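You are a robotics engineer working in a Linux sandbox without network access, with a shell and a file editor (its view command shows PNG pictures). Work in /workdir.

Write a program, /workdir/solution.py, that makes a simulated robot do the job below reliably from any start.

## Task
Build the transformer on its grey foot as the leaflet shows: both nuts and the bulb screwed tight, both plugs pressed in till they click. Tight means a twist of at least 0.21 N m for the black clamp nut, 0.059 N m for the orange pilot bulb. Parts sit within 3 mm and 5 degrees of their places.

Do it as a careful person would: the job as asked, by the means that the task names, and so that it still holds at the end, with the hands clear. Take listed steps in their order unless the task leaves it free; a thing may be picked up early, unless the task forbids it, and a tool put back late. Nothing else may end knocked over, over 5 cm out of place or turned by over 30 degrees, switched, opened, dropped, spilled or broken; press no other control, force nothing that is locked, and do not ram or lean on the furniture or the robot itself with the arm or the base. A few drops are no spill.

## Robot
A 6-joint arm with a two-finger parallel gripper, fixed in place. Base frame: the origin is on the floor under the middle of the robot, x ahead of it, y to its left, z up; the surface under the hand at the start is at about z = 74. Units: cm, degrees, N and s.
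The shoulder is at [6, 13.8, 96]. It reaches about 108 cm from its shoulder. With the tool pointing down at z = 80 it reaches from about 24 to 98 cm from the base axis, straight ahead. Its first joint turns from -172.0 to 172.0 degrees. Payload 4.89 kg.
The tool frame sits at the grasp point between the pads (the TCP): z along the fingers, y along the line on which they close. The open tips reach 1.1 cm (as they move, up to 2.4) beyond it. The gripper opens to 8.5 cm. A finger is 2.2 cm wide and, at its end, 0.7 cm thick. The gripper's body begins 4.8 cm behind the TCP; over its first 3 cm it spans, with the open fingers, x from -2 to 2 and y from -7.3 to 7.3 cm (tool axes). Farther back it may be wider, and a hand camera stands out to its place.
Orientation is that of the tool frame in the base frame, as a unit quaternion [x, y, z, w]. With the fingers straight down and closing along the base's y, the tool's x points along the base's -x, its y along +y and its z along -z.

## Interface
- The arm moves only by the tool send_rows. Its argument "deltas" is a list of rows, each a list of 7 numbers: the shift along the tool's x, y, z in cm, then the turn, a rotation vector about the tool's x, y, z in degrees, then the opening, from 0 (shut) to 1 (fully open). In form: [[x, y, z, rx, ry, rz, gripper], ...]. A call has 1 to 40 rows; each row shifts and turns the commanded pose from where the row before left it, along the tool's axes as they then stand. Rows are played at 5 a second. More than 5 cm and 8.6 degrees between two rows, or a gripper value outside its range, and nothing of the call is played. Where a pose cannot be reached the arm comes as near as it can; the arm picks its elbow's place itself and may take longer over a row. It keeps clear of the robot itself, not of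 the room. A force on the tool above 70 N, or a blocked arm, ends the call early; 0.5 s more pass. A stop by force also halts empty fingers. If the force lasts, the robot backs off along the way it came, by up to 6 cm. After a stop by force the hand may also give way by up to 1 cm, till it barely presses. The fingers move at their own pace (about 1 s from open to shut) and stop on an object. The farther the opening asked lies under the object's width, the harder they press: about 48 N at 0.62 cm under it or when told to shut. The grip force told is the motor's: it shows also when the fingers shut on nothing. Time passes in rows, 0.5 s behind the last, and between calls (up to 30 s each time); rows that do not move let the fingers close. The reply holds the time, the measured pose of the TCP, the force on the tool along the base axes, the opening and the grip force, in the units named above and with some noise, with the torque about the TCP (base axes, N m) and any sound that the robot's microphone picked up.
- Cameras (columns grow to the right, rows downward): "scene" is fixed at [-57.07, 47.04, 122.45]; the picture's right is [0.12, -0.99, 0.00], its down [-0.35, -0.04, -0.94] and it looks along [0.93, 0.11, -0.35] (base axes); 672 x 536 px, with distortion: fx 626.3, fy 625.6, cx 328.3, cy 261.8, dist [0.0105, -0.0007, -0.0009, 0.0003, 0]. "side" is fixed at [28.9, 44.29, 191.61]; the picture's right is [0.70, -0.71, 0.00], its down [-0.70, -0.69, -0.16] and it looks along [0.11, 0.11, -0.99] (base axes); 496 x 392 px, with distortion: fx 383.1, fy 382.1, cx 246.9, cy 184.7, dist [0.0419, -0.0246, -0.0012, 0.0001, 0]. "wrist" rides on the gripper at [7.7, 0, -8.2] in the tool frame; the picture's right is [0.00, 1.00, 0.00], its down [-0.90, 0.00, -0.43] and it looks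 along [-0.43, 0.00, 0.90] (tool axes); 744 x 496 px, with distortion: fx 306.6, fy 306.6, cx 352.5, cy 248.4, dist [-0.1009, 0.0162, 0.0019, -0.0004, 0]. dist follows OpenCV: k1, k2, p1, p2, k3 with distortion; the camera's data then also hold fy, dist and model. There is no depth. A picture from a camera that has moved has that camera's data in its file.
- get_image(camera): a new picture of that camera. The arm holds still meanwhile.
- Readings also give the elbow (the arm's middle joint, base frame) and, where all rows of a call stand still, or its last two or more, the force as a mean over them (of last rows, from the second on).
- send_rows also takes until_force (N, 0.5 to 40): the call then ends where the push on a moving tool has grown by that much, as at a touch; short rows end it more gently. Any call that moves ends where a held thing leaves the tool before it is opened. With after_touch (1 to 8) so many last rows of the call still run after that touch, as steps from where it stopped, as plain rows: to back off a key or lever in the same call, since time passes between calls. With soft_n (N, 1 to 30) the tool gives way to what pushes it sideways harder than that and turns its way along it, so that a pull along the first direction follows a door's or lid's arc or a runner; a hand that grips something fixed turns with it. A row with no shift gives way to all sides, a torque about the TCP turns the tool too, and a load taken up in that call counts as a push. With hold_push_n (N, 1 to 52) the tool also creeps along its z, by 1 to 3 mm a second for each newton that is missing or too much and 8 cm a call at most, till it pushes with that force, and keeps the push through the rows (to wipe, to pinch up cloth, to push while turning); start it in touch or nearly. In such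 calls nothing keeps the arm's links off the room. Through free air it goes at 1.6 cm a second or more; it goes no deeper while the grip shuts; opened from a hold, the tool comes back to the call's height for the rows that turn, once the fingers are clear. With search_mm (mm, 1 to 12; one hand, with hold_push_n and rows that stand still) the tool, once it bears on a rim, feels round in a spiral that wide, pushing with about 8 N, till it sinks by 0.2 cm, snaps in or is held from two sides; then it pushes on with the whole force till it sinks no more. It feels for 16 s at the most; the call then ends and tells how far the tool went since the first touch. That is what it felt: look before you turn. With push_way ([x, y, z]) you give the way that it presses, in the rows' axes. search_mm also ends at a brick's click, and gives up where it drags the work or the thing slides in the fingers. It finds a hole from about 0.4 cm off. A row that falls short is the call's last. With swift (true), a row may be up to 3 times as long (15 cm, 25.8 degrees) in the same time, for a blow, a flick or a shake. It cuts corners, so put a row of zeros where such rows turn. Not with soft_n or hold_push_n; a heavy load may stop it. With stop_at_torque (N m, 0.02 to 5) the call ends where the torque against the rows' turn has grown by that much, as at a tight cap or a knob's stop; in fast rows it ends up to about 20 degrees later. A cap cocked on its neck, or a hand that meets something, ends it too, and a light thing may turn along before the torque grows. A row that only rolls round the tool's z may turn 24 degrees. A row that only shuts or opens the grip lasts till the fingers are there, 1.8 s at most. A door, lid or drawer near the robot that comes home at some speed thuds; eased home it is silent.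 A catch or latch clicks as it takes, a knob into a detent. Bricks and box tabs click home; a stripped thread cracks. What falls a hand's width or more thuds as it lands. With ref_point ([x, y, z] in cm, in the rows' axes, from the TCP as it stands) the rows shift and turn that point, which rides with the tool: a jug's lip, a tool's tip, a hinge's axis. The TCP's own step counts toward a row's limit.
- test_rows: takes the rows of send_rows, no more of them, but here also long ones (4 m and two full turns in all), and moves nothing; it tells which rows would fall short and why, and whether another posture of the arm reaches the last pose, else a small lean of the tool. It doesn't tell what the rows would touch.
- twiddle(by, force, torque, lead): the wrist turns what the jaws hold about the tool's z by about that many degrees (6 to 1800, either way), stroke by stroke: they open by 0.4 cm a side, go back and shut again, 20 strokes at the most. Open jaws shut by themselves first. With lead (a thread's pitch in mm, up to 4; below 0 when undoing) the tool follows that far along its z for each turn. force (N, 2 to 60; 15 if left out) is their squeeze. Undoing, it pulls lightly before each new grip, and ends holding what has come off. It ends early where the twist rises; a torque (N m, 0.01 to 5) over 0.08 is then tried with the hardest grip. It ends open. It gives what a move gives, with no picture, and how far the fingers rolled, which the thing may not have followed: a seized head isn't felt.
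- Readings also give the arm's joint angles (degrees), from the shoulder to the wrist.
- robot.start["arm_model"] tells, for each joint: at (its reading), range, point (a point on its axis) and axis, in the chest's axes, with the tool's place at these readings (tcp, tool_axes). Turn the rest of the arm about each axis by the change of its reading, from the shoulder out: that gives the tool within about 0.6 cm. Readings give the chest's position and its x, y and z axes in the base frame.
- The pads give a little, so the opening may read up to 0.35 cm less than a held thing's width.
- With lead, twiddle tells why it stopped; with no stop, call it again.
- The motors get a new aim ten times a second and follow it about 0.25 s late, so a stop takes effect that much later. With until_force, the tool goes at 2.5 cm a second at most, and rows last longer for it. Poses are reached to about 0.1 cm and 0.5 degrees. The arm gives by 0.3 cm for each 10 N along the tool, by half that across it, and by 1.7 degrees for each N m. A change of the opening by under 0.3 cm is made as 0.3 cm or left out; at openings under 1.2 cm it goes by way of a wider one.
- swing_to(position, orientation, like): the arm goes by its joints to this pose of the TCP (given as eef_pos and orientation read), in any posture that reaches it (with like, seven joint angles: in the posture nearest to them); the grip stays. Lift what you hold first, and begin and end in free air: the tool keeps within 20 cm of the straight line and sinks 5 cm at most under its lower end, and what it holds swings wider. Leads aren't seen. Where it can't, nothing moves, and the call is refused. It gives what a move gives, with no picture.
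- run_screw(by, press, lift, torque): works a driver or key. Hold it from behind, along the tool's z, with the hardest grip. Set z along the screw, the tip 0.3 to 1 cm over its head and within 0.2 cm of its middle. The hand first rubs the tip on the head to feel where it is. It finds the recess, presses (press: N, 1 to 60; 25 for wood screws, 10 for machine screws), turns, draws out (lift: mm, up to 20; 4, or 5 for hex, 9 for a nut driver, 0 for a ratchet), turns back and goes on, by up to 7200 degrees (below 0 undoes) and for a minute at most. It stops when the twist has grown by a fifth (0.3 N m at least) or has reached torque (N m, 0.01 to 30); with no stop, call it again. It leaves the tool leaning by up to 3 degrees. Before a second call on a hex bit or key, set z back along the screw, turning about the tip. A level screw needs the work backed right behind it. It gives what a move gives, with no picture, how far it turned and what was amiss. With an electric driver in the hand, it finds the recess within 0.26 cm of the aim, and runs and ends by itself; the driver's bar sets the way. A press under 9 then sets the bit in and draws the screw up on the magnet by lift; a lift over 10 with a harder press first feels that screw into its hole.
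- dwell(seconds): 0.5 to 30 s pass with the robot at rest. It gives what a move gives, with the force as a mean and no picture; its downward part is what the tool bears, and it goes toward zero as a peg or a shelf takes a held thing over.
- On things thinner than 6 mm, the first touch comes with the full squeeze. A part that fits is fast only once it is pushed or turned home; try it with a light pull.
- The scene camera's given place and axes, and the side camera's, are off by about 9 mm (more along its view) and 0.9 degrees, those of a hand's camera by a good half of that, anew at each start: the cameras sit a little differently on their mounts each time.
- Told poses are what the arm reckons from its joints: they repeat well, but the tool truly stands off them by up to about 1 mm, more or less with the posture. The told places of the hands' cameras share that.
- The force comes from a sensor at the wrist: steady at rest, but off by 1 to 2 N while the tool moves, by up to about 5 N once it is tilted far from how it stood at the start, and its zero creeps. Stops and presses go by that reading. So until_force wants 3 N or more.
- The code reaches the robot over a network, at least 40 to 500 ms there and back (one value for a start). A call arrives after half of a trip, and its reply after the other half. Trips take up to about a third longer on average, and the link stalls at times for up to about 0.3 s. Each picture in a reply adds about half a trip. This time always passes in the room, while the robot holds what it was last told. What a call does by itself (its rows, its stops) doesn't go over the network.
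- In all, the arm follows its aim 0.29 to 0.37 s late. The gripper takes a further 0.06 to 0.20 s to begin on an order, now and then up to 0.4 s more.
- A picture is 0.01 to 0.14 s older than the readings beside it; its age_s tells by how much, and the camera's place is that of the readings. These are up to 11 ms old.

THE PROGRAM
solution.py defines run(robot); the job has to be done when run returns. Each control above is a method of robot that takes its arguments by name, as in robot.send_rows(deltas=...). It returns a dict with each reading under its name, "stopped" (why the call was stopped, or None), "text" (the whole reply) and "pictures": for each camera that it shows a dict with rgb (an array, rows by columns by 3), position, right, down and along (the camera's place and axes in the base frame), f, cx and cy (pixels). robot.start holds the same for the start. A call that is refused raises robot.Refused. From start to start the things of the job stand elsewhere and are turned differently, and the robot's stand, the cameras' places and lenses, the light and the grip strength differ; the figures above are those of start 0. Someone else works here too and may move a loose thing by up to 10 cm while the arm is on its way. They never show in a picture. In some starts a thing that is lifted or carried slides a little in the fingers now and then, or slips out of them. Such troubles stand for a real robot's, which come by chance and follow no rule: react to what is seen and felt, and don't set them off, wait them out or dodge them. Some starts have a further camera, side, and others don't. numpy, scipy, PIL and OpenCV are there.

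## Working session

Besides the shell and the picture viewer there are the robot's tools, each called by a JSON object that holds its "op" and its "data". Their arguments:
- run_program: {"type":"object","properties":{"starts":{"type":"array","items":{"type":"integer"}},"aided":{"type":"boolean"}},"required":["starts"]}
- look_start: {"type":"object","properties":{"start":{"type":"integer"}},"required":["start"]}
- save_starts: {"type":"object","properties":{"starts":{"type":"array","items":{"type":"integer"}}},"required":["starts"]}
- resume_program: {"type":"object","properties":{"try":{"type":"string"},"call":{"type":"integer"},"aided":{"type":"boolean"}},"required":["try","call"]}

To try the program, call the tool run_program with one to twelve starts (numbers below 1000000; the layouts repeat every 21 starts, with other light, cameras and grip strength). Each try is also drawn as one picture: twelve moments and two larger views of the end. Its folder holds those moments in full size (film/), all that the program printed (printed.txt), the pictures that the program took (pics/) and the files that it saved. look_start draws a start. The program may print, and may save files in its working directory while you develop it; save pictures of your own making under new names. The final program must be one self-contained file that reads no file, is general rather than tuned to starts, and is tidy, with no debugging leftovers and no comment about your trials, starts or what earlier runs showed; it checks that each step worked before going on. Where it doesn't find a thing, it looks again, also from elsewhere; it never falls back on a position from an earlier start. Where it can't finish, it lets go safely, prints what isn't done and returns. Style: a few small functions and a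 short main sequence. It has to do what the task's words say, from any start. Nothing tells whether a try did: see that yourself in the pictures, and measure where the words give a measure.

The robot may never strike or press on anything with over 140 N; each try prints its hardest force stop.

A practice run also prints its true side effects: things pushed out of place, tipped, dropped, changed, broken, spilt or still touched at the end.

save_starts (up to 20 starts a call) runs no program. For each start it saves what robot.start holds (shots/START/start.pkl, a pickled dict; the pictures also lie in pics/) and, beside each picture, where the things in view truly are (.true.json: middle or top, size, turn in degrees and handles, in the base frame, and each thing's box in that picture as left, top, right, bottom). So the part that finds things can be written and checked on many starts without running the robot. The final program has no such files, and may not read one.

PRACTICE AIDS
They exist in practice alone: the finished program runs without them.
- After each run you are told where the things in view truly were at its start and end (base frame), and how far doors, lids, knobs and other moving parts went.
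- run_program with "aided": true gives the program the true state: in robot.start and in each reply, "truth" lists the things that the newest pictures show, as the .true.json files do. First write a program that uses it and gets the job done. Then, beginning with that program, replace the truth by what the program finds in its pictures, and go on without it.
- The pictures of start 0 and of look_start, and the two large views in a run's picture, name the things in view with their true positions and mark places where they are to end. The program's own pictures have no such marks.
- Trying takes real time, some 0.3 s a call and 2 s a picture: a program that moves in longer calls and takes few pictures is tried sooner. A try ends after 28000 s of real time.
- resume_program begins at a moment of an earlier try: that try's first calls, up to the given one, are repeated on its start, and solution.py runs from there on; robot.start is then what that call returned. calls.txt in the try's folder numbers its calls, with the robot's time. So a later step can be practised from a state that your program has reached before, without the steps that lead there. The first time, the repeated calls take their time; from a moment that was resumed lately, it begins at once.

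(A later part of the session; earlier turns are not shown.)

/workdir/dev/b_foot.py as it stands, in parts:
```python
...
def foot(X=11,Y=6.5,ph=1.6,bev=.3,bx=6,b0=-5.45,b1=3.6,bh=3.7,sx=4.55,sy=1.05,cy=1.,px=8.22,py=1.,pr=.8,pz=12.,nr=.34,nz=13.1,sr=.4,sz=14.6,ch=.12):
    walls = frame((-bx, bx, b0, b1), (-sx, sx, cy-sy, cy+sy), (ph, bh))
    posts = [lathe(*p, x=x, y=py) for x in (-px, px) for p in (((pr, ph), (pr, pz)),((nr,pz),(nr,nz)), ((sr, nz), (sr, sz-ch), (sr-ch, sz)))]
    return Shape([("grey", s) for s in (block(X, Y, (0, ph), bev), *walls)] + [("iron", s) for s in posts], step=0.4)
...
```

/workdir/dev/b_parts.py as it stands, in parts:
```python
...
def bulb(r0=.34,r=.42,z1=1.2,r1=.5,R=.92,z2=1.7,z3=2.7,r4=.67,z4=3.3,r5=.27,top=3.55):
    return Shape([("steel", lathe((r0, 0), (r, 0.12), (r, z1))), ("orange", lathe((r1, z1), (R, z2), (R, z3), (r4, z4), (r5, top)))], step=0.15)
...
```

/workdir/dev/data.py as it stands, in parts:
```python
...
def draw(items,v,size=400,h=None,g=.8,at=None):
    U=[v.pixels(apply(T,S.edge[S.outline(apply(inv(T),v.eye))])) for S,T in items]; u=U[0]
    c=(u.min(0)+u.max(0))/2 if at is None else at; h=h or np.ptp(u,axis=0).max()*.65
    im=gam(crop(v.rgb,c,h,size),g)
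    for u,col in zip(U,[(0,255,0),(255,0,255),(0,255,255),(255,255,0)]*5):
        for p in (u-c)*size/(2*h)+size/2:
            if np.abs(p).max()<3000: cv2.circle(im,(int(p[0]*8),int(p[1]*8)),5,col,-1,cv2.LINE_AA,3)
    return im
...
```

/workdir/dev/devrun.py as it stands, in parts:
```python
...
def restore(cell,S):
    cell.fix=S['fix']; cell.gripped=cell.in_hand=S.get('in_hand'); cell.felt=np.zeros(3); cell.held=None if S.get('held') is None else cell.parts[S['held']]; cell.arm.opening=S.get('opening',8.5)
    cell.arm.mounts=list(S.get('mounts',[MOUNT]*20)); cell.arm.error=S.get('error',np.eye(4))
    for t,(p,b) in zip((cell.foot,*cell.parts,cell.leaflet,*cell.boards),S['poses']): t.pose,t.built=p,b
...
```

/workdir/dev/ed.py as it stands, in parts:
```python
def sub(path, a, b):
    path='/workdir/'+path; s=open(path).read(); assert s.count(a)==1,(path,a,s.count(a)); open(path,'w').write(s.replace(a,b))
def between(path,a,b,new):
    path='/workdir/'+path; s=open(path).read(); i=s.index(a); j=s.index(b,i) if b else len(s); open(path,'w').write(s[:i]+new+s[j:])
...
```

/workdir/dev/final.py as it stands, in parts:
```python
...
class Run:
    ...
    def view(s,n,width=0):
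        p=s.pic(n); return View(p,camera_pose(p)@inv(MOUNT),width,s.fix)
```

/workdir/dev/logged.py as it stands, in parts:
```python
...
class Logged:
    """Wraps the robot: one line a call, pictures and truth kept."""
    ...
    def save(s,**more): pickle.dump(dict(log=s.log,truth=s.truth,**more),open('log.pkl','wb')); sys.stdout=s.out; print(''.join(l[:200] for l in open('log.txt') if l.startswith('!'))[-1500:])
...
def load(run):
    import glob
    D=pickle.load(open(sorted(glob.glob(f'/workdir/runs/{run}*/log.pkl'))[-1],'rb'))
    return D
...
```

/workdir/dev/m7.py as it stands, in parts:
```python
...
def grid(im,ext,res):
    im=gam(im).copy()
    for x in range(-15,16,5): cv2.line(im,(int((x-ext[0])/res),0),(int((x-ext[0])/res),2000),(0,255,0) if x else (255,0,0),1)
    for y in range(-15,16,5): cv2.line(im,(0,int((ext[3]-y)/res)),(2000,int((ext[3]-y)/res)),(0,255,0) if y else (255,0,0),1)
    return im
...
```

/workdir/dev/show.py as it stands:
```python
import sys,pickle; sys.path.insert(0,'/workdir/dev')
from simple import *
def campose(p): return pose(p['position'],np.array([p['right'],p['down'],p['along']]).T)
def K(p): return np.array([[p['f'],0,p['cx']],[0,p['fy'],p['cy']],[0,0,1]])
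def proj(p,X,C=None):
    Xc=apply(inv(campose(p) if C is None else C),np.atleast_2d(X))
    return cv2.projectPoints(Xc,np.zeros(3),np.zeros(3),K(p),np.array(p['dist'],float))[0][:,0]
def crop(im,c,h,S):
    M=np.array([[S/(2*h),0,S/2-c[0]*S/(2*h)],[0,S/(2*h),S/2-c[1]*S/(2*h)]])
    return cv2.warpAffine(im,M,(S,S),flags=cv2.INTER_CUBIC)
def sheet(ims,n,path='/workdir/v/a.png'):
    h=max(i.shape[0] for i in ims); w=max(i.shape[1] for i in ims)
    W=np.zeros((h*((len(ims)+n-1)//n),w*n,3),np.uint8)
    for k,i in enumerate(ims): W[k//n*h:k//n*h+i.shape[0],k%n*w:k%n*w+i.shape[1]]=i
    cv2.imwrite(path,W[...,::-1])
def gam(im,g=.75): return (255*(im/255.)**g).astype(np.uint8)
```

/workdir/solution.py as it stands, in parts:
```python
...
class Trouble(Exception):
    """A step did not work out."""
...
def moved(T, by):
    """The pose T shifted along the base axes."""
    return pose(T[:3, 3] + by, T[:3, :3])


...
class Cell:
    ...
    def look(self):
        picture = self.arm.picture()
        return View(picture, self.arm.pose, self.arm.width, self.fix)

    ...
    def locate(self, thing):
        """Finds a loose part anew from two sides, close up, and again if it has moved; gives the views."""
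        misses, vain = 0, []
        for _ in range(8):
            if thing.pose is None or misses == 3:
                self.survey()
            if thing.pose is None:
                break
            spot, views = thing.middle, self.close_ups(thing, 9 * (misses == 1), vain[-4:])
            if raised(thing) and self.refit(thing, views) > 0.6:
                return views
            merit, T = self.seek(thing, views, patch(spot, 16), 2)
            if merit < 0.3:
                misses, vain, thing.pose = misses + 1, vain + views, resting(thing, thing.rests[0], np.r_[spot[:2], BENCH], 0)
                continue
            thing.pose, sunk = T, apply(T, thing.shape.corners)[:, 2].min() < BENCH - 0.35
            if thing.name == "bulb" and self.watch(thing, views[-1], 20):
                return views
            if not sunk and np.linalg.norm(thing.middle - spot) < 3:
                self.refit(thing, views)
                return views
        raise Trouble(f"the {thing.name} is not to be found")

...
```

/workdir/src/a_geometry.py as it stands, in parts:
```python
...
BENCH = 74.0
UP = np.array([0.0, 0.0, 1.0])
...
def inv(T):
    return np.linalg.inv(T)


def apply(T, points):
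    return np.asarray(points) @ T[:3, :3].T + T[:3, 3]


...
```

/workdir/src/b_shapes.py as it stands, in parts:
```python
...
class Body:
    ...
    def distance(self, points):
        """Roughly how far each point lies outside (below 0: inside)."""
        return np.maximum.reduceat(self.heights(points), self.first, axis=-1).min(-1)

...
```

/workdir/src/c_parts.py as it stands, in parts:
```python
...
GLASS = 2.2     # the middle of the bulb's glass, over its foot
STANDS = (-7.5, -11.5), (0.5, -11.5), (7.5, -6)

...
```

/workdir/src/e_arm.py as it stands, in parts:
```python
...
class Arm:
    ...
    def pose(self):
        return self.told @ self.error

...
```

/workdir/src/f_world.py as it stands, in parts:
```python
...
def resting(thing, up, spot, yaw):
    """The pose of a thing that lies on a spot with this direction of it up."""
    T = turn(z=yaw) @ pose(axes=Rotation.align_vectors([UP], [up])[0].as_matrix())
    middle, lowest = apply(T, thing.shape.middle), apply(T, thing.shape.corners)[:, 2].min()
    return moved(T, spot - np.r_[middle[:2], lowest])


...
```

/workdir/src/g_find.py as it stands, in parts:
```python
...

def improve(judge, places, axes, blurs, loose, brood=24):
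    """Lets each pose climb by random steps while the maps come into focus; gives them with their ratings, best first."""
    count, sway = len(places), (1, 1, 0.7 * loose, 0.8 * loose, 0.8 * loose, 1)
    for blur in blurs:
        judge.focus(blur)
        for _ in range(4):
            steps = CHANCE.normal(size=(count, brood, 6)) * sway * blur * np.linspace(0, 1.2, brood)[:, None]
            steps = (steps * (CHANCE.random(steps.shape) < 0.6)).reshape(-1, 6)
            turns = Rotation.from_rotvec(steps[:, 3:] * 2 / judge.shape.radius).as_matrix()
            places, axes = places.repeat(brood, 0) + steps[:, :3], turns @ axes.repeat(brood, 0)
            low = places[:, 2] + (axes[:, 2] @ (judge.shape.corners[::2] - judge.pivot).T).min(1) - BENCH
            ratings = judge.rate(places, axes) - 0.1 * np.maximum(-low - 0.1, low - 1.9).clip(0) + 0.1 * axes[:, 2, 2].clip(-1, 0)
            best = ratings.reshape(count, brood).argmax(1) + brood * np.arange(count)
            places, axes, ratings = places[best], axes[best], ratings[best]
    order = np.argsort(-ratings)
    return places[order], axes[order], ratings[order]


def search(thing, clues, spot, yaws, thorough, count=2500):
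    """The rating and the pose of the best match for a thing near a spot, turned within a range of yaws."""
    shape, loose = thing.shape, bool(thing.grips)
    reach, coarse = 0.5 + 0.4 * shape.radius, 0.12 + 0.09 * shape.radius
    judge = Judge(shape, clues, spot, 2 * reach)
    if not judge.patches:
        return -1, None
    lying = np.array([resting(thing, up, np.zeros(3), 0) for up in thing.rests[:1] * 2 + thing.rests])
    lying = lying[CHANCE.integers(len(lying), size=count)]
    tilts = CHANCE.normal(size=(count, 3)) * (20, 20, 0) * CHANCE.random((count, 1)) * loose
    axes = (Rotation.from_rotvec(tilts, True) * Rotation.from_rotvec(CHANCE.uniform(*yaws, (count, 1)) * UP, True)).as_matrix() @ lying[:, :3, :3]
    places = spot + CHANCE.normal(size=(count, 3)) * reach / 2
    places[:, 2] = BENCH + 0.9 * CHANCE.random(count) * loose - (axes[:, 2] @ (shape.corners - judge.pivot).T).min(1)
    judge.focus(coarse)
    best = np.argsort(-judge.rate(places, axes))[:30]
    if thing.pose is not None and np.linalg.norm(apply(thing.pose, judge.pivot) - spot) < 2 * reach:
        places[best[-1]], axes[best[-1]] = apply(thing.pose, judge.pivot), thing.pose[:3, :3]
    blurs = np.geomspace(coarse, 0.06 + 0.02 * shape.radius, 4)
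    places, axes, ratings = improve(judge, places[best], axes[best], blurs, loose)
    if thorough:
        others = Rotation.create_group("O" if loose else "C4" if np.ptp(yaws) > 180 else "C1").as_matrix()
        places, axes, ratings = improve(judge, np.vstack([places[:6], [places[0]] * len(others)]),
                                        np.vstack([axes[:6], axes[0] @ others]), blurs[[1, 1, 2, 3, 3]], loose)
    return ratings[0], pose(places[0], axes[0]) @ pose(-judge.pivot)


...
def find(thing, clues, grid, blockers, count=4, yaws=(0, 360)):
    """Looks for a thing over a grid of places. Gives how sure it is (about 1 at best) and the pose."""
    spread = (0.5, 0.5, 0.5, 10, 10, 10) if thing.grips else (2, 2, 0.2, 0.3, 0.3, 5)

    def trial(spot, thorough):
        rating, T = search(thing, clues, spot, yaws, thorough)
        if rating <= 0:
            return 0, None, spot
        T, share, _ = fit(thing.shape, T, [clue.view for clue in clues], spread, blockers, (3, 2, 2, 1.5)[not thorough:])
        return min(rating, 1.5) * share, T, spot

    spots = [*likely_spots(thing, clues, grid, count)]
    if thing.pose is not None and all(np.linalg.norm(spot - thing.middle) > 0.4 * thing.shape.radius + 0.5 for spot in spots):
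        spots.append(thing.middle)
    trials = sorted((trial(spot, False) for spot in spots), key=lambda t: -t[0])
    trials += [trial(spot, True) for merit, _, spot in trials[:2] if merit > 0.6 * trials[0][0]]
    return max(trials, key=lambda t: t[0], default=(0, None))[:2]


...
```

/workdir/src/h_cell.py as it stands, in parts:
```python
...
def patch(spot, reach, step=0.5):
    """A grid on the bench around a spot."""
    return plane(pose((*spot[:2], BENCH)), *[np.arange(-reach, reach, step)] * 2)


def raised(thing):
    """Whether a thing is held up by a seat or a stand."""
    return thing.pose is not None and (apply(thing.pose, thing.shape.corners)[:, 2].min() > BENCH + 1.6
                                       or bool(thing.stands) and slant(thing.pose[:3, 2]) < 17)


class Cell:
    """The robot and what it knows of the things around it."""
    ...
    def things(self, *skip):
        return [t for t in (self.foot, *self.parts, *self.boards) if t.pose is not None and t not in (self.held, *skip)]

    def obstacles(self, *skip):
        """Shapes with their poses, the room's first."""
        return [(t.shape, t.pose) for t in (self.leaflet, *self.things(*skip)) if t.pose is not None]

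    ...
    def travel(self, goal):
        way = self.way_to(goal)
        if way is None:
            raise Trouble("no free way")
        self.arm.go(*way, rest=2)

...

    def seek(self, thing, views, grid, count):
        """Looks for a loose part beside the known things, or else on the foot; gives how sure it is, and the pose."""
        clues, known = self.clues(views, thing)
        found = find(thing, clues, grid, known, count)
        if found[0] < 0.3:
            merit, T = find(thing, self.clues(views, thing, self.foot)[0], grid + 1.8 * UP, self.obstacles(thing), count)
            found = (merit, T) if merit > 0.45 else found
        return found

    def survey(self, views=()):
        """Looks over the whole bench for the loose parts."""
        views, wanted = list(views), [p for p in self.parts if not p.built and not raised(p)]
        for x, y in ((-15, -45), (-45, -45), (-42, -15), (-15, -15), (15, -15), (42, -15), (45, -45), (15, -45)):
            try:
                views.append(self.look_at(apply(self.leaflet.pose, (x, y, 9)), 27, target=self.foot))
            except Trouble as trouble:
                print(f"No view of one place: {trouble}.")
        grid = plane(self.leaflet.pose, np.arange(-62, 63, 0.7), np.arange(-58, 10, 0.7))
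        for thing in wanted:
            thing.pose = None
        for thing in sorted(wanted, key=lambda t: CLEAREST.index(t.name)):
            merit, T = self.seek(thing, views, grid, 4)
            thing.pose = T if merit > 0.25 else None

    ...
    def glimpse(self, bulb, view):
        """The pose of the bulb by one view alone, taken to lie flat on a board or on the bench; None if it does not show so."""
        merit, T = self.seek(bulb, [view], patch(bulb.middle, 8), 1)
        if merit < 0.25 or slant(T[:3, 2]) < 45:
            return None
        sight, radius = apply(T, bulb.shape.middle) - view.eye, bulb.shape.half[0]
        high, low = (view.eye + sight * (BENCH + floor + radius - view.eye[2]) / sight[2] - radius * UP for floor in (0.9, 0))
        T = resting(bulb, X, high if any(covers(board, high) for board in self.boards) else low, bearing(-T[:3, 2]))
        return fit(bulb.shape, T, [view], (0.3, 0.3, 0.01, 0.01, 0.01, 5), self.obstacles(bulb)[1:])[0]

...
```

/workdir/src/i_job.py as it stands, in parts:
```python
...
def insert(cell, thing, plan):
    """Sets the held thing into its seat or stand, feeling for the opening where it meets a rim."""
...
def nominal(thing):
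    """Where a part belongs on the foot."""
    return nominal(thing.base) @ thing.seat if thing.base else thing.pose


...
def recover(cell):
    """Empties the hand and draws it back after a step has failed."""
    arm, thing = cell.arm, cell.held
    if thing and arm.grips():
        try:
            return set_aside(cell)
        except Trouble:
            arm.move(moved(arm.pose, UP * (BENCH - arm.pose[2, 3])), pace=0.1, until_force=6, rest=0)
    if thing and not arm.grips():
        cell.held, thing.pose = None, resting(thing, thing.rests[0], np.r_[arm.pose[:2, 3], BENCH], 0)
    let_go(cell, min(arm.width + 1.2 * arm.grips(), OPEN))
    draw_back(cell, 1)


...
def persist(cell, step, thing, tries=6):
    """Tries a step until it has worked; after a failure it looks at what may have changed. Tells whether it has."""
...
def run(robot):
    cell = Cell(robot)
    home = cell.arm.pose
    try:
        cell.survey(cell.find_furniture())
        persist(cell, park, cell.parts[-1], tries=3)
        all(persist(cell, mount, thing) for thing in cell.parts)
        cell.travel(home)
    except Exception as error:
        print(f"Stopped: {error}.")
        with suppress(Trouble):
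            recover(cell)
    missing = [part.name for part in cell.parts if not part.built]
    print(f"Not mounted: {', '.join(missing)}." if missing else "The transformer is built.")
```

```bash
cd /workdir; cat dev/final.py dev/exp1.py dev/rebuild.py dev/ed.py dev/devrun.py dev/cfg.py dev/fl.py; cat build.py; ls runs | tail -15; cat runs/042_start90990/printed.txt; sed -n 315,345p runs/042_start90990/calls.txt | cut -c1-250
```

```text
# views from the pics/ folder of a run of the final build, by call number
from data import *
import glob,json
class Run:
    def __init__(s,prefix):
        s.d=sorted(glob.glob(f'/workdir/runs/{prefix}*'))[-1]
        calls=[int(l.split()[0]) for l in open(s.d+'/calls.txt') if 'get_image' in l]
        files=sorted((f for f in glob.glob(s.d+'/pics/*_wrist.json') if '/000_' not in f),key=lambda f:int(f.split('/')[-1].split('_')[0]))
        s.files=dict(zip(calls,files)); s.calls=calls; s.fix=np.eye(4)
    def pic(s,n):
        f=s.files[n]; p=json.load(open(f)); p['rgb']=cv2.imread(f[:-4]+'png')[...,::-1].copy(); return p
    def view(s,n,width=0):
        p=s.pic(n); return View(p,camera_pose(p)@inv(MOUNT),width,s.fix)
import sys,traceback; sys.path.insert(0,'/workdir/dev')
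from logged import *
from devrun import *
import i_job
def run(robot):
    robot=Logged(robot); cell=Cell(robot); arm=cell.arm
    restore(cell,pickle.load(open('/workdir/v/035_start675216.pkl','rb')))
    try:
        arm.opening=1.52; arm.play([[0]*6]*2); cell.look()
        for p in cell.parts[:-1]: p.pose,p.built=nominal(p),True
        bulb=cell.held=cell.parts[-1]; T=shift(39.2,62.35,86.3-1.785)@turn(z=bearing(arm.pose[:3,1]))
        cell.gripped=cell.in_hand=inv(arm.pose)@T
        plan=Plan(Grasp(inv(cell.in_hand),1.8,3.4,0),T,pose(nominal(bulb)[:3,3],T[:3,:3]),bulb.base,[])
        feel=i_job.feel_held
        def wrong(cell,rim):
            feel(cell,rim); d=cell.arm.pose[2,:3]*0.42; cell.felt=cell.felt+d; cell.in_hand=moved(cell.in_hand,d)
        i_job.feel_held=wrong
        insert(cell,bulb,plan); let_go(cell,2.6); i_job.feel_held=feel
        print('== mount'); persist(cell,mount,bulb,2)
        print('== place again'); place(cell,bulb,bulb.base); print(sits(cell,bulb,0))
    except Exception: traceback.print_exc(file=sys.stdout)
    robot.save()
# rebuild.py RUN : state after the survey of a final-build run, from its pictures -> v/RUN.pkl
from final import *
from devrun import state
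R=Run(sys.argv[1]); cell=Cell(Fake); it=iter(R.calls); cell.travel=lambda T:None
def look():
    p=R.pic(next(it)); return View(p,camera_pose(p)@inv(MOUNT),OPEN,cell.fix)
cell.look=look; cell.look_at=lambda *a,**k:look()
p=json.load(open(R.d+'/pics/000_scene.json')); p['rgb']=cv2.imread(R.d+'/pics/000_scene.png')[...,::-1].copy()
class Rb: start={'pictures':{'scene':p}}
cell.arm.robot=Rb
cell.survey(cell.find_furniture()); print(*(f'{p.name} {p.middle.round(1) if p.pose is not None else None};' for p in (cell.foot,*cell.parts)))
pickle.dump(state(cell),open(f'/workdir/v/{sys.argv[1]}.pkl','wb'))
def sub(path, a, b):
    path='/workdir/'+path; s=open(path).read(); assert s.count(a)==1,(path,a,s.count(a)); open(path,'w').write(s.replace(a,b))
def between(path,a,b,new):
    path='/workdir/'+path; s=open(path).read(); i=s.index(a); j=s.index(b,i) if b else len(s); open(path,'w').write(s[:i]+new+s[j:])
A,B,C,D,E,F,G,H,I=('src/'+n+'.py' for n in 'a_geometry b_shapes c_parts d_fit e_arm f_world g_find h_cell i_job'.split())
import sys,traceback; sys.path.insert(0,'/workdir/dev')
from logged import *
from i_job import *
def state(cell): return dict(fix=cell.fix,poses=[(t.pose,t.built) for t in (cell.foot,*cell.parts,cell.leaflet,*cell.boards)],in_hand=cell.in_hand,gripped=cell.gripped,held=cell.held and cell.parts.index(cell.held),opening=cell.arm.opening,mounts=cell.arm.mounts[:20],error=cell.arm.error)
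def restore(cell,S):
    cell.fix=S['fix']; cell.gripped=cell.in_hand=S.get('in_hand'); cell.felt=np.zeros(3); cell.held=None if S.get('held') is None else cell.parts[S['held']]; cell.arm.opening=S.get('opening',8.5)
    cell.arm.mounts=list(S.get('mounts',[MOUNT]*20)); cell.arm.error=S.get('error',np.eye(4))
    for t,(p,b) in zip((cell.foot,*cell.parts,cell.leaflet,*cell.boards),S['poses']): t.pose,t.built=p,b
def run(robot):
    import cfg
    robot=Logged(robot); cell=Cell(robot); states={}; t0=time.time()
    robot.state=lambda:state(cell)
    def mark(name): robot.tag=name; states[robot.n]=state(cell); print('==',name,robot.n,'t=%.0f'%(time.time()-t0))
    try:
        if robot.start['clock']>1:
            restore(cell,load(cfg.RESUME[0])['states'][cfg.RESUME[1]]); robot.n=cfg.RESUME[1]
        else: cell.survey(cell.find_furniture()); print('found',*(f'{p.name} {apply(p.pose,p.shape.middle).round(1) if p.pose is not None else None};' for p in (cell.foot,*cell.parts,cell.leaflet,*cell.boards)))
        cfg.job(cell,mark)
        mark('end')
    except Exception as e: traceback.print_exc(file=sys.stdout); print('!',repr(e))
    robot.save(states=states)
from i_job import *
import i_job
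RESUME=('040_start380298',379)
QUICK=False   # nuts are set on but not screwed
def job(cell,mark):
    if not cell.parts[0].built or not raised(cell.parts[-1]):
        mark('park')
        persist(cell,park,cell.parts[-1],tries=3)
    for p in cell.parts:
        if p.built: continue
        mark(p.name)
        if not persist(cell,set_nut if QUICK and p.name=='nut' else mount,p,tries=6): print('! GAVE UP',p.name); break
def set_nut(cell,p):
    if not sits(cell,p,p.rise):
        place(cell,p,p.base)
        if not sits(cell,p,p.rise): raise Trouble('nut does not sit')
    p.built=True
# fl.py RUN size halfwidth cx cy from to : pictures of a final-build run
from final import *
R=Run(sys.argv[1]); size,h,cx,cy,a,b=map(int,sys.argv[2:8])
T={int(l.split()[0]):l.split()[1] for l in open(R.d+'/calls.txt')}
ims=[label(gam(crop(R.pic(n)['rgb'],np.array([cx,cy]),h,size) if h else cv2.resize(R.pic(n)['rgb'],(size,size*2//3),interpolation=cv2.INTER_AREA),.8),f'{n} {T[n]}') for n in R.calls if a<=n<=b]
sheet(ims,min(len(ims),1200//size))
# build.py final|dev : writes solution.py
import sys,glob,re
if sys.argv[1]=='dev':
    open('/workdir/solution.py','w').write("import sys; sys.path.insert(0,'/workdir/dev')\nfrom devrun import run\n"); sys.exit()
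out=open('/workdir/src/header.txt').read()
for f in sorted(glob.glob('/workdir/src/?_*.py')):
    s=re.sub(r'^from [a-i]_\w+ import \*\n','\n',open(f).read())
    out+=s
out=''.join(l for l in out.splitlines(True) if not l.rstrip().endswith('# dbg')).replace('"! Trouble','"Trouble')
open('/workdir/solution.py','w').write(out)
040_start879330
040_start932455
041_start380298
042_start124410
042_start161363
042_start208121
042_start221014
042_start311047
042_start338910
042_start714753
042_start760962
042_start815324
042_start90990
042_start916831
042_start986102
Trouble: the arm stopped on its way: stopped in row 4: the held thing left the tool; the commanded pose is now the measured one.
Trouble: the plug does not sit in its place.
Trouble: the plug is not to be found.
Trouble: the plug is not to be found.
Trouble: the plug is not to be found.
Trouble: the plug is not to be found.
Trouble: the plug is not to be found.
Not mounted: plug, holder, bulb.
315 1025.0 s send_rows
316 1030.9 s send_rows
317 1031.3 s get_image
318 1033.2 s send_rows
319 1035.9 s send_rows
320 1037.9 s send_rows
321 1040.1 s send_rows
322 1047.3 s send_rows
323 1047.5 s get_image
324 1050.1 s send_rows
325 1053.9 s send_rows
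326 1055.1 s send_rows
327 1056.8 s send_rows
328 1057.1 s get_image
329 1058.9 s send_rows
330 1060.8 s send_rows
331 1064.8 s send_rows
332 1069.0 s send_rows
333 1071.4 s send_rows
334 1073.4 s send_rows
335 1073.8 s get_image
336 1077.5 s send_rows
337 1077.8 s get_image
338 1079.4 s send_rows
339 1081.4 s send_rows
340 1083.0 s send_rows
341 1084.4 s send_rows
342 1086.2 s send_rows
343 1086.5 s get_image
344 1089.6 s send_rows
345 1089.8 s get_image
```

```bash
cd /workdir; for d in runs/0{2,3,4}*; do f=$d/log.txt; [ -f $f ] || continue; awk -v d=$(basename $d) '/^==/{p=$2} /down to/{dn=$3} /searched to/{s=$3} /rocked to/{print d,p,"down",dn,"search",s,"rock",$3}' $f; done | awk '{c[$2]++; if($2!="core"&&$2!="blue"&&$2!="red")print} END{for(k in c)print k,c[k]}' | tail -50
```

```text
020_start1 plug down 0.83 search 0.57 rock 0.56
020_start1 plug down 0.79 search 0.55 rock 0.54
020_start1 plug down 0.78 search 0.51 rock 0.51
021_start0 park down 0.48 search 0.31 rock 0.29
024_start5 saddle down 0.42 search -0.09 rock 0.41
026_start6 plug down 0.44 search 0.47 rock 0.43
026_start6 plug down 0.85 search 0.41 rock 0.11
027_start12 holder down 0.83 search 0.36 rock 0.04
029_start15 holder down 0.48 search 0.34 rock 0.01
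030_start0 holder down 0.56 search 0.45 rock 0.05
030_start1 plug down 0.48 search 0.44 rock -0.02
030_start17 holder down 0.55 search 0.41 rock 0.05
030_start3 holder down 0.47 search 0.38 rock 0.34
030_start3 holder down 0.5 search 0.36 rock 0.34
030_start3 holder down 0.5 search 0.42 rock 0.35
030_start3 holder down 0.46 search 0.33 rock 0.29
030_start3 holder down 0.51 search 0.5 rock 0.38
031_start25 plug down 0.46 search 0.31 rock -0.1
031_start31 bar down 1.76 search 0.51 rock 0.35
031_start47 holder down 0.53 search 0.47 rock 0.04
031_start55 plug down 0.86 search 0.51 rock 0.37
031_start55 plug down 0.89 search 0.29 rock 0.04
032_start22 plug down 0.47 search 0.43 rock 0.31
032_start31 plug down 0.53 search 0.32 rock 0.31
032_start31 plug down 0.81 search 0.42 rock 0.39
032_start31 plug down 0.83 search 0.41 rock 0.4
032_start63 holder down 0.56 search 0.35 rock 0.06
032_start80 plug down 0.43 search 0.31 rock -0.01
033_start30 holder down 0.53 search 0.42 rock 0.32
033_start33 holder down 0.53 search 0.45 rock 0.38
033_start33 holder down 0.53 search 0.49 rock 0.35
033_start33 holder down 0.57 search 0.47 rock 0.11
033_start37 plug down 0.54 search 0.34 rock 0.03
033_start39 holder down 0.5 search 0.42 rock 0.04
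033_start49 plug down 0.57 search 0.49 rock 0.46
033_start49 plug down 0.7 search 0.38 rock 0.4
040_start380298 plug down 0.58 search 0.58 rock 0.53
040_start380298 plug down 0.57 search 0.53 rock 0.32
040_start380298 plug down 0.34 search 0.39 rock 0.03
040_start489703 holder down 0.48 search 0.49 rock 0.04
040_start841001 saddle down 0.27 search  rock 0.15
040_start843619 holder down 0.91 search 0.41 rock -0.04
040_start879330 plug down 0.49 search 0.38 rock -0.01
saddle 2
holder 18
park 1
plug 21
bar 1
```

```bash
cd /workdir; for d in runs/0{3,4}*; do f=$d/log.txt; [ -f $f ] || continue; awk -v d=$(basename $d) '/^==/{p=$2} /down to/{n[p]++} /searched to/{print d,p,"search",$3, "down", dn} /down to/{dn=$3}' $f; done | awk '$2=="plug"||$2=="holder"||$2=="bulb"' | tail -60
```

```text
032_start31 plug search 0.42 down 0.81
032_start31 plug search 0.41 down 0.83
032_start31 plug search 0.04 down 0.87
032_start31 holder search -0.02 down 0.52
032_start31 bulb search -0.13 down 0.39
032_start40 plug search 0.06 down 0.28
032_start40 holder search -0.08 down 0.43
032_start44 holder search 0.03 down 0.26
032_start63 plug search -0.01 down 0.2
032_start63 holder search 0.35 down 0.56
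032_start80 plug search 0.31 down 0.43
032_start80 holder search -0.09 down 0.39
032_start80 bulb search -0.15 down 0.45
033_start29 plug search 0.04 down 0.21
033_start29 holder search 0.0 down 0.52
033_start30 plug search 0.23 down 0.89
033_start30 holder search 0.42 down 0.53
033_start30 holder search -0.01 down 0.79
033_start30 bulb search -0.16 down 0.46
033_start33 plug search -0.09 down 0.22
033_start33 holder search 0.45 down 0.53
033_start33 holder search 0.49 down 0.53
033_start33 holder search 0.47 down 0.57
033_start35 plug search 0.02 down 0.48
033_start35 holder search -0.02 down 0.66
033_start37 plug search 0.34 down 0.54
033_start37 holder search -0.08 down 0.21
033_start39 plug search -0.11 down 0.31
033_start39 holder search 0.42 down 0.5
033_start41 plug search -0.09 down 0.45
033_start41 holder search 0.06 down 0.28
033_start49 plug search 0.49 down 0.57
033_start49 plug search 0.38 down 0.7
033_start49 plug search 0.67 down 0.84
033_start49 plug search 0.83 down 0.85
033_start49 plug search 0.01 down 0.83
033_start49 holder search -0.0 down 0.36
040_start380298 plug search 0.58 down 0.58
040_start380298 plug search 0.53 down 0.57
040_start380298 plug search 0.39 down 0.34
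040_start380298 holder search 0.01 down 0.49
040_start419261 plug search 0.19 down 0.49
040_start419261 holder search 0.22 down 0.43
040_start463377 holder search 0.06 down 0.2
040_start489703 plug search -0.09 down 0.41
040_start489703 holder search 0.49 down 0.48
040_start652486 plug search -0.04 down 0.46
040_start652486 holder search -0.04 down 0.46
040_start718383 plug search -0.15 down 0.26
040_start718383 holder search -0.01 down 0.71
040_start841001 plug search 0.06 down 0.85
040_start841001 holder search -0.02 down 0.27
040_start843619 holder search 0.41 down 0.91
040_start857848 plug search -0.05 down 0.45
040_start857848 holder search -0.06 down 0.23
040_start879123 plug search -0.12 down 0.42
040_start879330 plug search 0.38 down 0.49
040_start879330 holder search -0.07 down 0.25
040_start932455 plug search -0.07 down 0.43
040_start932455 holder search -0.13 down 0.23
```

```bash
cd /workdir/dev; cat > t.py <<'EOF'
from ed import *
sub(G,'def improve(judge, places, axes, blurs, loose, brood=24):','def improve(judge, places, axes, blurs, loose, floor, brood=24):')
sub(G,'.T).min(1) - BENCH\n','.T).min(1) - floor\n')
sub(G,'def search(thing, clues, spot, yaws, thorough, count=2500):\n    """The rating and the pose of the best match for a thing near a spot, turned within a range of yaws."""',
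      'def search(thing, clues, spot, yaws, thorough, floor=BENCH, count=2500):\n    """The rating and the pose of the best match for a thing near a spot, on or a little over the floor, within a range of yaws."""')
sub(G,'places[:, 2] = BENCH + 0.9','places[:, 2] = floor + 0.9')
sub(G,'axes[best], blurs, loose)','axes[best], blurs, loose, floor)')
sub(G,'blurs[[1, 1, 2, 3, 3]], loose)','blurs[[1, 1, 2, 3, 3]], loose, floor)')
sub(G,'search(thing, clues, spot, yaws, thorough)\n        if','search(thing, clues, spot, yaws, thorough, grid[0, 0, 2])\n        if')
sub(G,'"""Looks for a thing over a grid of places.','"""Looks for a thing on a level grid of places.')
sub(C,'STANDS = (-7.5','LEDGES = 1.8, 5.6, 9.0, 11.6     # heights on the transformer at which a loose part may come to lie\nSTANDS = (-7.5')
between(H,'    def seek(','    def survey(','''    def seek(self, thing, views, grid, count):
        """Looks for a loose part beside the known things, or else on top of what is built; gives how sure it is, and the pose."""
        clues, known = self.clues(views, thing)
        found = find(thing, clues, grid, known, count)
        if found[0] < 0.3:
            built = [t for t in self.things(thing) if t.built]
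            clues = self.clues(views, thing, *(t for t in built if t.shape is not thing.shape))[0]
            for ledge in LEDGES:
                merit, T = find(thing, clues, patch(self.foot.middle, 12) + ledge * UP, known, count)
                print("   ledge", thing.name, ledge, round(merit, 2), T is not None and (apply(inv(self.foot.pose) @ T, thing.shape.middle), lies_on(built, apply(T, thing.shape.skin))))  # dbg
                if merit > max(found[0], 0.45) and lies_on(built, apply(T, thing.shape.skin)):
                    found = merit, T
        return found

''')
sub(H,'def raised(thing):','''def lies_on(things, skin):
    """Whether points on a part's skin touch some of the things without lying inside them."""
    distances = np.min([t.shape.distance(apply(inv(t.pose), skin)) for t in things], axis=0)
    return distances.min() < 0.5 and np.mean(distances < -0.3) < 0.1


def raised(thing):''')
sub(H,'''        merit, T = self.seek(bulb, [view], patch(bulb.middle, 8), 1)
''','''        clues, known = self.clues([view], bulb)
        merit, T = find(bulb, clues, patch(bulb.middle, 8), known, 1)
''')
sub(I,'''        cell.travel(home)
    except''','''        with suppress(Trouble):
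            cell.travel(home)
    except''')
EOF
python t.py; cat data.py | head -60; grep -n "search(\|improve(" ../src/*.py
```

```text
import sys; sys.path.insert(0,'/workdir/dev')
from logged import *
from h_cell import *
from world import NAMES,rough
from show import sheet,gam,crop
FULL=['007_start1','007_start17',*[f'008_start{s}' for s in(3,5,9,11,13,16,18)]]
PART=[f'008_start{s}' for s in(2,4,12,19,20)]
def load(run): return pickle.load(open(f'/workdir/runs/{run}/log.pkl','rb'))
def tp(r): return pose(r['eef_pos'],Rotation.from_quat(r['orientation']).as_matrix())
def view(l,fix=np.eye(4)): return View(picture(l),tp(l['r']),l['r']['gripper_width'],fix)
def views(D,tag,fix=np.eye(4)): return [view(l,fix) for l in D['log'] if l['tag']==tag and l['cam']=='wrist']
class Fake:
    start={'eef_pos':[50,0,100],'orientation':[0,1,0,0],'gripper_width':8.5}
def truth_of(D,cell):
    out={}; nuts=list(D['truth'].get('black clamp nut',[]))
    for th in [cell.foot,*cell.parts,cell.leaflet,*cell.boards]:
        name=NAMES.get(th.name) or ('left' if th is cell.boards[0] else 'right')+' transformer parts board'
        L=([nuts.pop()] if nuts else []) if th.name=='nut' else D['truth'].get(name,[])
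        if L: out[th]=L[0]
    return out
def draw(items,v,size=400,h=None,g=.8,at=None):
    U=[v.pixels(apply(T,S.edge[S.outline(apply(inv(T),v.eye))])) for S,T in items]; u=U[0]
    c=(u.min(0)+u.max(0))/2 if at is None else at; h=h or np.ptp(u,axis=0).max()*.65
    im=gam(crop(v.rgb,c,h,size),g)
    for u,col in zip(U,[(0,255,0),(255,0,255),(0,255,255),(255,255,0)]*5):
        for p in (u-c)*size/(2*h)+size/2:
            if np.abs(p).max()<3000: cv2.circle(im,(int(p[0]*8),int(p[1]*8)),5,col,-1,cv2.LINE_AA,3)
    return im
def label(im,t): cv2.putText(im,t,(4,16),0,.5,(255,255,0),1,cv2.LINE_AA); return im
def euler(T): return Rotation.from_matrix(T[:3,:3]).as_euler('ZYX',degrees=True)
../src/g_find.py:112:def improve(judge, places, axes, blurs, loose, floor, brood=24):
../src/g_find.py:130:def search(thing, clues, spot, yaws, thorough, floor=BENCH, count=2500):
../src/g_find.py:148:    places, axes, ratings = improve(judge, places[best], axes[best], blurs, loose, floor)
../src/g_find.py:151:        places, axes, ratings = improve(judge, np.vstack([places[:6], [places[0]] * len(others)]),
../src/g_find.py:177:        rating, T = search(thing, clues, spot, yaws, thorough, grid[0, 0, 2])
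../src/g_find.py:215:        T = search(foot, [clue], apply(foot.pose, shape.middle), bearing(foot.pose[:3, 0]) + np.array([-10, 10]), True)[1]
```

```bash
cd /workdir/dev; cat > t.py <<'EOF'
from final import *
from devrun import restore
import time
np.set_printoptions(precision=2,suppress=True)
R=Run('042_start90990'); cell=Cell(Fake); restore(cell,pickle.load(open('/workdir/v/042_start90990.pkl','rb'))); R.fix=cell.fix
from i_job import nominal
for p in cell.parts[:8]: p.pose,p.built=nominal(p),True
plug=cell.parts[8]; print(R.calls[-60:])
ims=[]
for calls in ((343,345),(335,337),(360,362),(364,366),(370,372),[c for c in R.calls if 373<c<392]):
    plug.pose=nominal(plug)
    views=[R.view(c,2.6) for c in calls]; t=time.time()
    m,T=cell.seek(plug,views,patch(plug.middle,16),2)
    print(calls,round(m,2),T is not None and apply(T,plug.shape.middle),round(time.time()-t,1))
    if T is not None: ims.append(draw([(plug.shape,T)],views[-1],300))
sheet(ims,4)
EOF
OMP_NUM_THREADS=1 python t.py
```

```text
[434, 436, 438, 440, 446, 448, 450, 452, 454, 456, 458, 460, 462, 464, 466, 468, 470, 472, 474, 476, 482, 484, 486, 488, 490, 492, 494, 496, 498, 500, 502, 504, 506, 508, 510, 512, 514, 516, 518, 520, 522, 524, 526, 528, 534, 536, 538, 540, 542, 544, 546, 548, 550, 552, 554, 556, 558, 560, 562, 564]
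   ledge plug 1.8 1.13 (array([-3.59, -3.86,  6.49]), np.True_)
   ledge plug 5.6 1.33 (array([-3.59, -3.86,  6.49]), np.True_)
   ledge plug 9.0 1.01 (array([-3.59, -3.86,  6.49]), np.True_)
   ledge plug 11.6 0.78 (array([-3.59, -3.86,  6.49]), np.True_)
(343, 345) 1.33 [73.59 15.09 80.55] 3.5
   ledge plug 1.8 1.15 (array([-3.59, -3.81,  6.45]), np.True_)
   ledge plug 5.6 1.33 (array([-3.59, -3.81,  6.45]), np.True_)
   ledge plug 9.0 1.01 (array([-3.59, -3.81,  6.45]), np.True_)
   ledge plug 11.6 0.76 (array([-3.59, -3.81,  6.45]), np.True_)
(335, 337) 1.33 [73.6  15.04 80.51] 4.7
   ledge plug 1.8 1.06 (array([-3.93, -4.34,  5.06]), np.False_)
   ledge plug 5.6 1.07 (array([-3.56, -3.88,  6.4 ]), np.True_)
   ledge plug 9.0 0.5 (array([-3.12, -3.32,  8.12]), np.True_)
   ledge plug 11.6 0.57 (array([-3.57, -3.88,  6.37]), np.True_)
(360, 362) 1.07 [73.57 15.11 80.46] 4.7
   ledge plug 1.8 0.88 (array([-3.74, -3.15,  5.73]), np.True_)
   ledge plug 5.6 1.03 (array([-3.57, -3.83,  6.45]), np.True_)
   ledge plug 9.0 0.7 (array([-3.56, -3.83,  6.45]), np.True_)
   ledge plug 11.6 0.28 (array([-2.38, -6.69, 13.34]), np.False_)
(364, 366) 1.03 [73.57 15.06 80.51] 4.6
   ledge plug 1.8 0.79 (array([-3.55, -3.83,  6.44]), np.True_)
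   ledge plug 5.6 1.23 (array([-3.55, -3.84,  6.45]), np.True_)
   ledge plug 9.0 0.39 (array([-3.73, -3.14,  5.7 ]), np.True_)
   ledge plug 11.6 0.23 (array([-8.27, -5.86, 12.64]), np.False_)
(370, 372) 1.23 [73.56 15.07 80.51] 4.7
   ledge plug 1.8 0.17 (array([-2.99, -3.28,  5.62]), np.False_)
   ledge plug 5.6 0.32 (array([-3.59, -3.83,  6.4 ]), np.True_)
   ledge plug 9.0 0.45 (array([-4.42, -5.96, 10.01]), np.False_)
   ledge plug 11.6 0.37 (array([-4.79, -7.  , 13.2 ]), np.False_)
[374, 376, 378, 380, 382, 384, 386, 388] 0 False 4.4
```

```bash
cd /workdir/dev; cat > t.py <<'EOF'
from data import *
from devrun import restore
import glob,time
np.set_printoptions(precision=2,suppress=True)
runs=sorted(glob.glob('/workdir/runs/040_*'))[int(sys.argv[1])::2][:4]
for d in runs:
    D=load(d.split('/')[-1]); marks=sorted(D['states']); cell=Cell(Fake); out=[]
    for n in marks[2:-1]:
        restore(cell,D['states'][n])
        L=[l for l in D['log'] if l.get('cam')=='wrist' and l['n']<=n][-2:] if 'n' in D['log'][0] else [l for l in D['log'][:n] if l.get('cam')=='wrist'][-2:]
        V=[view(l,cell.fix) for l in L]
        thing=next(p for p in cell.parts if not p.built)
        built=[t for t in cell.things(thing) if t.built]
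        known=cell.obstacles(thing,*cell.boards)
        clues=cell.clues(V,thing,*(t for t in built if t.shape is not thing.shape))[0]
        thing.pose=resting(thing,thing.rests[0],cell.foot.pose[:3,3],0); best=0;raw=0
        for ledge in LEDGES:
            m,T=find(thing,clues,patch(cell.foot.middle,12)+ledge*UP,known,2)
            raw=max(raw,m)
            if T is not None and lies_on(built,apply(T,thing.shape.skin)): best=max(best,m)
        out.append(f'{thing.name} {best:.2f}({raw:.2f})')
    print(d[-10:],*out,sep=' | ',flush=True)
EOF
(OMP_NUM_THREADS=1 python t.py 0 > /tmp/a.txt 2>&1 &  OMP_NUM_THREADS=1 python t.py 1 > /tmp/b.txt 2>&1; wait); cat /tmp/a.txt /tmp/b.txt
```

```text
tart380298 | blue coil 0.00(0.11) | red coil 0.06(0.06) | yoke 0.34(0.48) | saddle 0.41(0.41) | bar 0.14(0.25) | nut 0.33(0.36) | nut 0.32(0.40) | plug 0.00(0.06) | holder 0.10(0.10) | bulb 0.00(0.37)
tart463377 | blue coil 0.00(0.07) | red coil 0.09(0.09) | yoke 0.12(0.37) | saddle 0.39(0.39) | bar 0.00(0.28) | nut 0.34(0.34) | nut 0.31(0.31) | plug 0.04(0.05) | holder 0.06(0.28) | bulb 0.00(0.35)
tart652486 | blue coil 0.00(0.14) | red coil 0.06(0.06) | yoke 0.20(0.41) | saddle 0.29(0.42) | bar 0.09(0.11) | nut 0.48(0.48) | nut 0.34(0.44) | plug 0.05(0.05) | holder 0.09(0.12) | bulb 0.20(0.47)
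tart841001 | blue coil 0.00(0.12) | red coil 0.27(0.27) | yoke 0.18(0.45) | saddle 0.33(0.36) | bar 0.00(0.22) | nut 0.43(0.43) | nut 0.47(0.47) | plug 0.05(0.09) | holder 0.09(0.09) | bulb 0.00(0.34)
tart419261 | blue coil 0.10(0.10) | red coil 0.29(0.29) | yoke 0.19(0.45) | saddle 0.50(0.54) | bar 0.15(0.15) | nut 0.55(0.55) | nut 0.43(0.43) | plug 0.06(0.06) | holder 0.02(0.12) | bulb 0.15(0.32)
tart489703 | blue coil 0.00(0.04) | red coil 0.30(0.30) | yoke 0.32(0.51) | saddle 0.42(0.42) | bar 0.04(0.39) | nut 0.39(0.39) | nut 0.31(0.31) | plug 0.11(0.11) | holder 0.05(0.10) | bulb 0.13(0.42)
tart718383 | blue coil 0.00(0.02) | red coil 0.00(0.83) | yoke 0.16(0.16) | saddle 0.32(0.47) | bar 0.00(0.35) | nut 0.45(0.45) | nut 0.28(0.38) | plug 0.05(0.08) | holder 0.14(0.14) | bulb 0.25(0.42)
tart843619 | blue coil 0.04(0.09) | red coil 0.16(0.16) | yoke 0.18(0.36) | saddle 0.46(0.46) | bar 0.00(0.36) | nut 0.41(0.53) | nut 0.23(0.31) | plug 0.00(0.31) | holder 0.00(0.12) | bulb 0.04(0.56)
```

```bash
cd /workdir/dev; cat > t.py <<'EOF'
from data import *
from devrun import restore
import glob,time
np.set_printoptions(precision=2,suppress=True)
runs=sorted(glob.glob('/workdir/runs/040_*'))[int(sys.argv[1])::2][:4]
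for d in runs:
    D=load(d.split('/')[-1]); marks=sorted(D['states']); cell=Cell(Fake); out=[]
    for n in marks[4:]:
        restore(cell,D['states'][n])
        L=[l for l in D['log'] if l.get('cam')=='wrist' and l['n']<=n][-2:] if 'n' in D['log'][0] else [l for l in D['log'][:n] if l.get('cam')=='wrist'][-2:]
        V=[view(l,cell.fix) for l in L]
        thing=[p for p in cell.parts if p.built][-1]; thing.built=False; true=thing.middle
        built=[t for t in cell.things(thing) if t.built]
        known=cell.obstacles(thing,*cell.boards)
        clues=cell.clues(V,thing,*(t for t in built if t.shape is not thing.shape))[0]
        thing.pose=resting(thing,thing.rests[0],cell.foot.pose[:3,3],0); hits=[]
        for ledge in LEDGES:
            m,T=find(thing,clues,patch(cell.foot.middle,12)+ledge*UP,known,2)
            if T is not None: hits.append((m,np.linalg.norm(apply(T,thing.shape.middle)-true),lies_on(built,apply(T,thing.shape.skin))))
        m,e,ok=max(hits)
        out.append(f'{thing.name} {m:.2f} e{e:.1f} {"" if ok else "X"}')
    print(d[-6:],*out,sep='|',flush=True)
EOF
(OMP_NUM_THREADS=1 python t.py 0 > /tmp/a.txt 2>&1 &  OMP_NUM_THREADS=1 python t.py 1 > /tmp/b.txt 2>&1; wait); cat /tmp/a.txt /tmp/b.txt; cat ../runs/040*/log.txt | awk '/^locate/{n=$2; m=($3=="coil")?$4:$3; a[n]=a[n]" "m} END{for(k in a)print k,a[k]}'
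```

```text
380298|red coil 1.01 e0.0 |yoke 1.09 e0.0 |saddle 0.90 e0.0 |bar 0.90 e0.0 |nut 0.93 e0.0 |nut 1.06 e0.0 |plug 1.12 e0.0 |holder 0.87 e0.0 |bulb 0.61 e0.4 
463377|red coil 1.14 e0.0 |yoke 0.90 e0.0 |saddle 1.04 e0.0 |bar 1.13 e0.0 |nut 1.12 e0.0 |nut 0.95 e0.0 |plug 1.09 e0.0 |holder 0.97 e0.0 |bulb 0.43 e0.5 
652486|red coil 0.99 e0.0 |yoke 1.08 e0.0 |saddle 1.22 e0.0 |bar 0.97 e0.0 |nut 1.00 e0.0 |nut 0.98 e0.0 |plug 1.14 e0.0 |holder 0.91 e0.0 |bulb 0.39 e1.1 X
841001|red coil 1.08 e0.0 |yoke 1.01 e0.0 |saddle 1.08 e0.0 |bar 1.04 e0.0 |nut 1.06 e0.0 |nut 1.02 e0.0 |plug 1.19 e0.0 |holder 0.85 e0.0 |bulb 0.55 e0.6 
419261|red coil 1.08 e0.0 |yoke 1.17 e0.1 |saddle 1.10 e0.0 |bar 0.99 e0.0 |nut 0.93 e0.1 |nut 0.97 e0.0 |plug 0.94 e0.0 |holder 0.63 e0.0 |bulb 0.54 e0.4 
489703|red coil 1.01 e0.0 |yoke 0.96 e0.0 |saddle 1.13 e0.0 |bar 1.08 e0.0 |nut 0.99 e0.1 |nut 1.05 e0.0 |plug 1.04 e0.0 |holder 0.94 e0.0 |bulb 0.62 e0.5 
718383|red coil 1.06 e0.0 |yoke 0.85 e0.0 |saddle 0.95 e0.0 |bar 1.06 e0.1 |nut 1.02 e0.0 |nut 0.97 e0.0 |plug 1.15 e0.0 |holder 0.84 e0.0 |bulb 0.83 e0.0 
843619|red coil 1.06 e0.0 |yoke 0.95 e0.0 |saddle 1.14 e0.0 |bar 1.04 e0.0 |nut 0.95 e0.1 |nut 0.95 e0.0 |plug 0.90 e0.0 |holder 0.67 e0.0 |bulb 0.60 e0.4 
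core  0.48 0.76 0.54 0.82 0.52 0.53 0.32 0.69 0.65 0.71 0.51 0.7 0.52
yoke  0.97 0.96 0.8 0.91 0.75 0.8 0.74 0.83 0.81 0.8 0.9 1.0 1.04 0.86
nut  1.01 0.85 0.84 0.93 0.96 1.17 1.09 0.97 1.09 1.0 1.0 0.96 0.94 0.98 0.89 1.05 0.08 1.08 0.75 0.86 0.99 0.88 1.03 0.95 1.03 0.83 0.99 0.97 1.0 0.96 1.08 0.88 1.01
red  1.14 1.27 1.16 1.19 1.21 1.11 1.03 1.08 1.16 1.13 1.21 1.28 1.19 1.15
bulb  1.09 0.79 0.54 0.52 1.03 1.05 1.21 0.65 1.28 0.97 1.03 1.1 1.02 0.96 1.22 0.65 1.26 1.02 1.04 1.04 1.31 1.19 1.25 0.64 1.13
saddle  1.2 1.18 1.4 1.12 1.18 0.91 1.42 1.17 1.14 1.29 1.17 1.2 0.2 1.06 1.2
holder  1.11 0.9 1.04 1.29 1.09 0.98 1.03 0.93 1.14 1.08 1.16 0.94 0.97 1.1 0.93 1.2 1.01
plug  1.18 1.04 1.24 1.29 1.09 1.14 1.2 1.32 1.31 1.13 1.36 1.15 1.11 1.3 1.3
bar  1.34 1.28
blue  1.08 1.25 1.28 1.2 1.13 1.21 1.26 1.05 1.28 1.24 1.07 1.18 1.13 1.05 1.11 1.23
```

```bash
cd /workdir/dev; cat > t.py <<'EOF'
from ed import *
sub(H,'merit > max(found[0], 0.45) and','merit > max(found[0], 0.6) and')
sub(H,'''            if thing.pose is None:
                break
''','''            if thing.pose is None:      # on the transformer only close views tell it from the shadows
                thing.pose = resting(thing, thing.rests[0], self.foot.pose[:3, 3], 0)
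''')
sub(H,'''        raise Trouble(f"the {thing.name} is not to be found")''','''        thing.pose = None
        raise Trouble(f"the {thing.name} is not to be found")''')
EOF
python t.py
cat > exp1.py <<'EOF'
import sys,traceback; sys.path.insert(0,'/workdir/dev')
from logged import *
from devrun import *
import i_job
def run(robot):
    robot=Logged(robot); cell=Cell(robot); arm=cell.arm
    restore(cell,pickle.load(open('/workdir/v/042_start90990.pkl','rb')))
    try:
        arm.opening=arm.width; cell.look()
        for p in cell.parts[:8]: p.pose,p.built=nominal(p),True
        plug,holder,bulb=cell.parts[8:]
        plug.pose=moved(nominal(plug),0.58*UP); bulb.pose=cell.boards[1].pose@bulb.stands[0]
        for p in cell.parts[8:]:
            print('==',p.name); print(persist(cell,mount,p))
    except Exception: traceback.print_exc(file=sys.stdout)
    robot.save()
EOF
cd ..; echo "import sys; sys.path.insert(0,'/workdir/dev')
from exp1 import run" > solution.py; cat dev/logged.py | head -50
```

```text
import sys,pickle,time; sys.path.insert(0,'/workdir/src')
import numpy as np, cv2
np.set_printoptions(precision=2,suppress=True,linewidth=220)
USUAL=('stopped','text','clock','eef_pos','orientation','ft_force','torque','gripper_width','grip_force','joint angles','elbow',"joints allow a turn about the tool's z of",'chest position','chest axes','truth','pictures','mean force','stops so far')
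def q3(r):
    from e_arm import joints_for,pose,Rotation
    return joints_for(pose(r['eef_pos'],Rotation.from_quat(r['orientation']).as_matrix()))[2]
class Logged:
    """Wraps the robot: one line a call, pictures and truth kept."""
    def __init__(s,robot):
        s.robot=robot; s.start=robot.start; s.Refused=robot.Refused; s.n=0; s.log=[]; s.tag=''; s.truth={}; s.last=robot.start
        s.note(robot.start); s.out=sys.stdout; sys.stdout=open('log.txt','w',buffering=1)
        for c,p in (robot.start.get('pictures') or {}).items(): s.keep(c,p,robot.start.get('truth'))
    state=staticmethod(lambda:None)
    def note(s,r):
        for t in r.get('truth') or []:
            L=s.truth.setdefault(t['name'],[])
            if 'nut' in t['name']:
                L[:]=[o for o in L if np.linalg.norm(np.subtract(o['centre'],t['centre']))>2][-1:]+[t]
            else: L[:]=[t]
    def keep(s,cam,p,truth):
        p=dict(p); p['png']=cv2.imencode('.png',p.pop('rgb'),[cv2.IMWRITE_PNG_COMPRESSION,1])[1]
        s.log.append(dict(n=s.n,tag=s.tag,cam=cam,pic=p,truth=truth,state=s.state(),r={k:s.last[k] for k in('eef_pos','orientation','gripper_width','clock')}))
    def save(s,**more): pickle.dump(dict(log=s.log,truth=s.truth,**more),open('log.pkl','wb')); sys.stdout=s.out; print(''.join(l[:200] for l in open('log.txt') if l.startswith('!'))[-1500:])
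    def __getattr__(s,name):
        def call(**k):
            r=getattr(s.robot,name)(**k); s.n+=1; s.note(r)
            if name=='get_image': s.keep(k['camera'],r['pictures'][k['camera']],r.get('truth')); print(f'  #{s.n} pic {len(s.log)-1} {s.tag}',flush=True); return r
            if 'eef_pos' in r:
                s.last=r; opts=' '.join(f'{a}={b}' for a,b in k.items() if a not in('deltas','push_way'))
                f=lambda v,n=2:' '.join(f'{x:.{n}f}' for x in v)
                print(f"  #{s.n} {r['clock']:.0f}s {name if name!='send_rows' else len(k['deltas'])} {opts} p={f(r['eef_pos'])} F={f(r.get('mean force',r['ft_force']),1)} M={f(r['torque'])} w={r['gripper_width']}/{r['grip_force']:.0f}"+(f" q3={r['joint angles'][3]}/{q3(r):.1f}" if r['joint angles'][3]<35 else ''),(r['stopped'] or '').split(';')[0].replace('the force on the tool changed by as much as was asked','touch'),{a:b for a,b in r.items() if a not in USUAL and not a.startswith('stopped')} or '',flush=True)
            return r
        return call
def load(run):
    import glob
    D=pickle.load(open(sorted(glob.glob(f'/workdir/runs/{run}*/log.pkl'))[-1],'rb'))
    return D
def picture(l): return {**l['pic'],'rgb':cv2.imdecode(l['pic']['png'],1)}
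```

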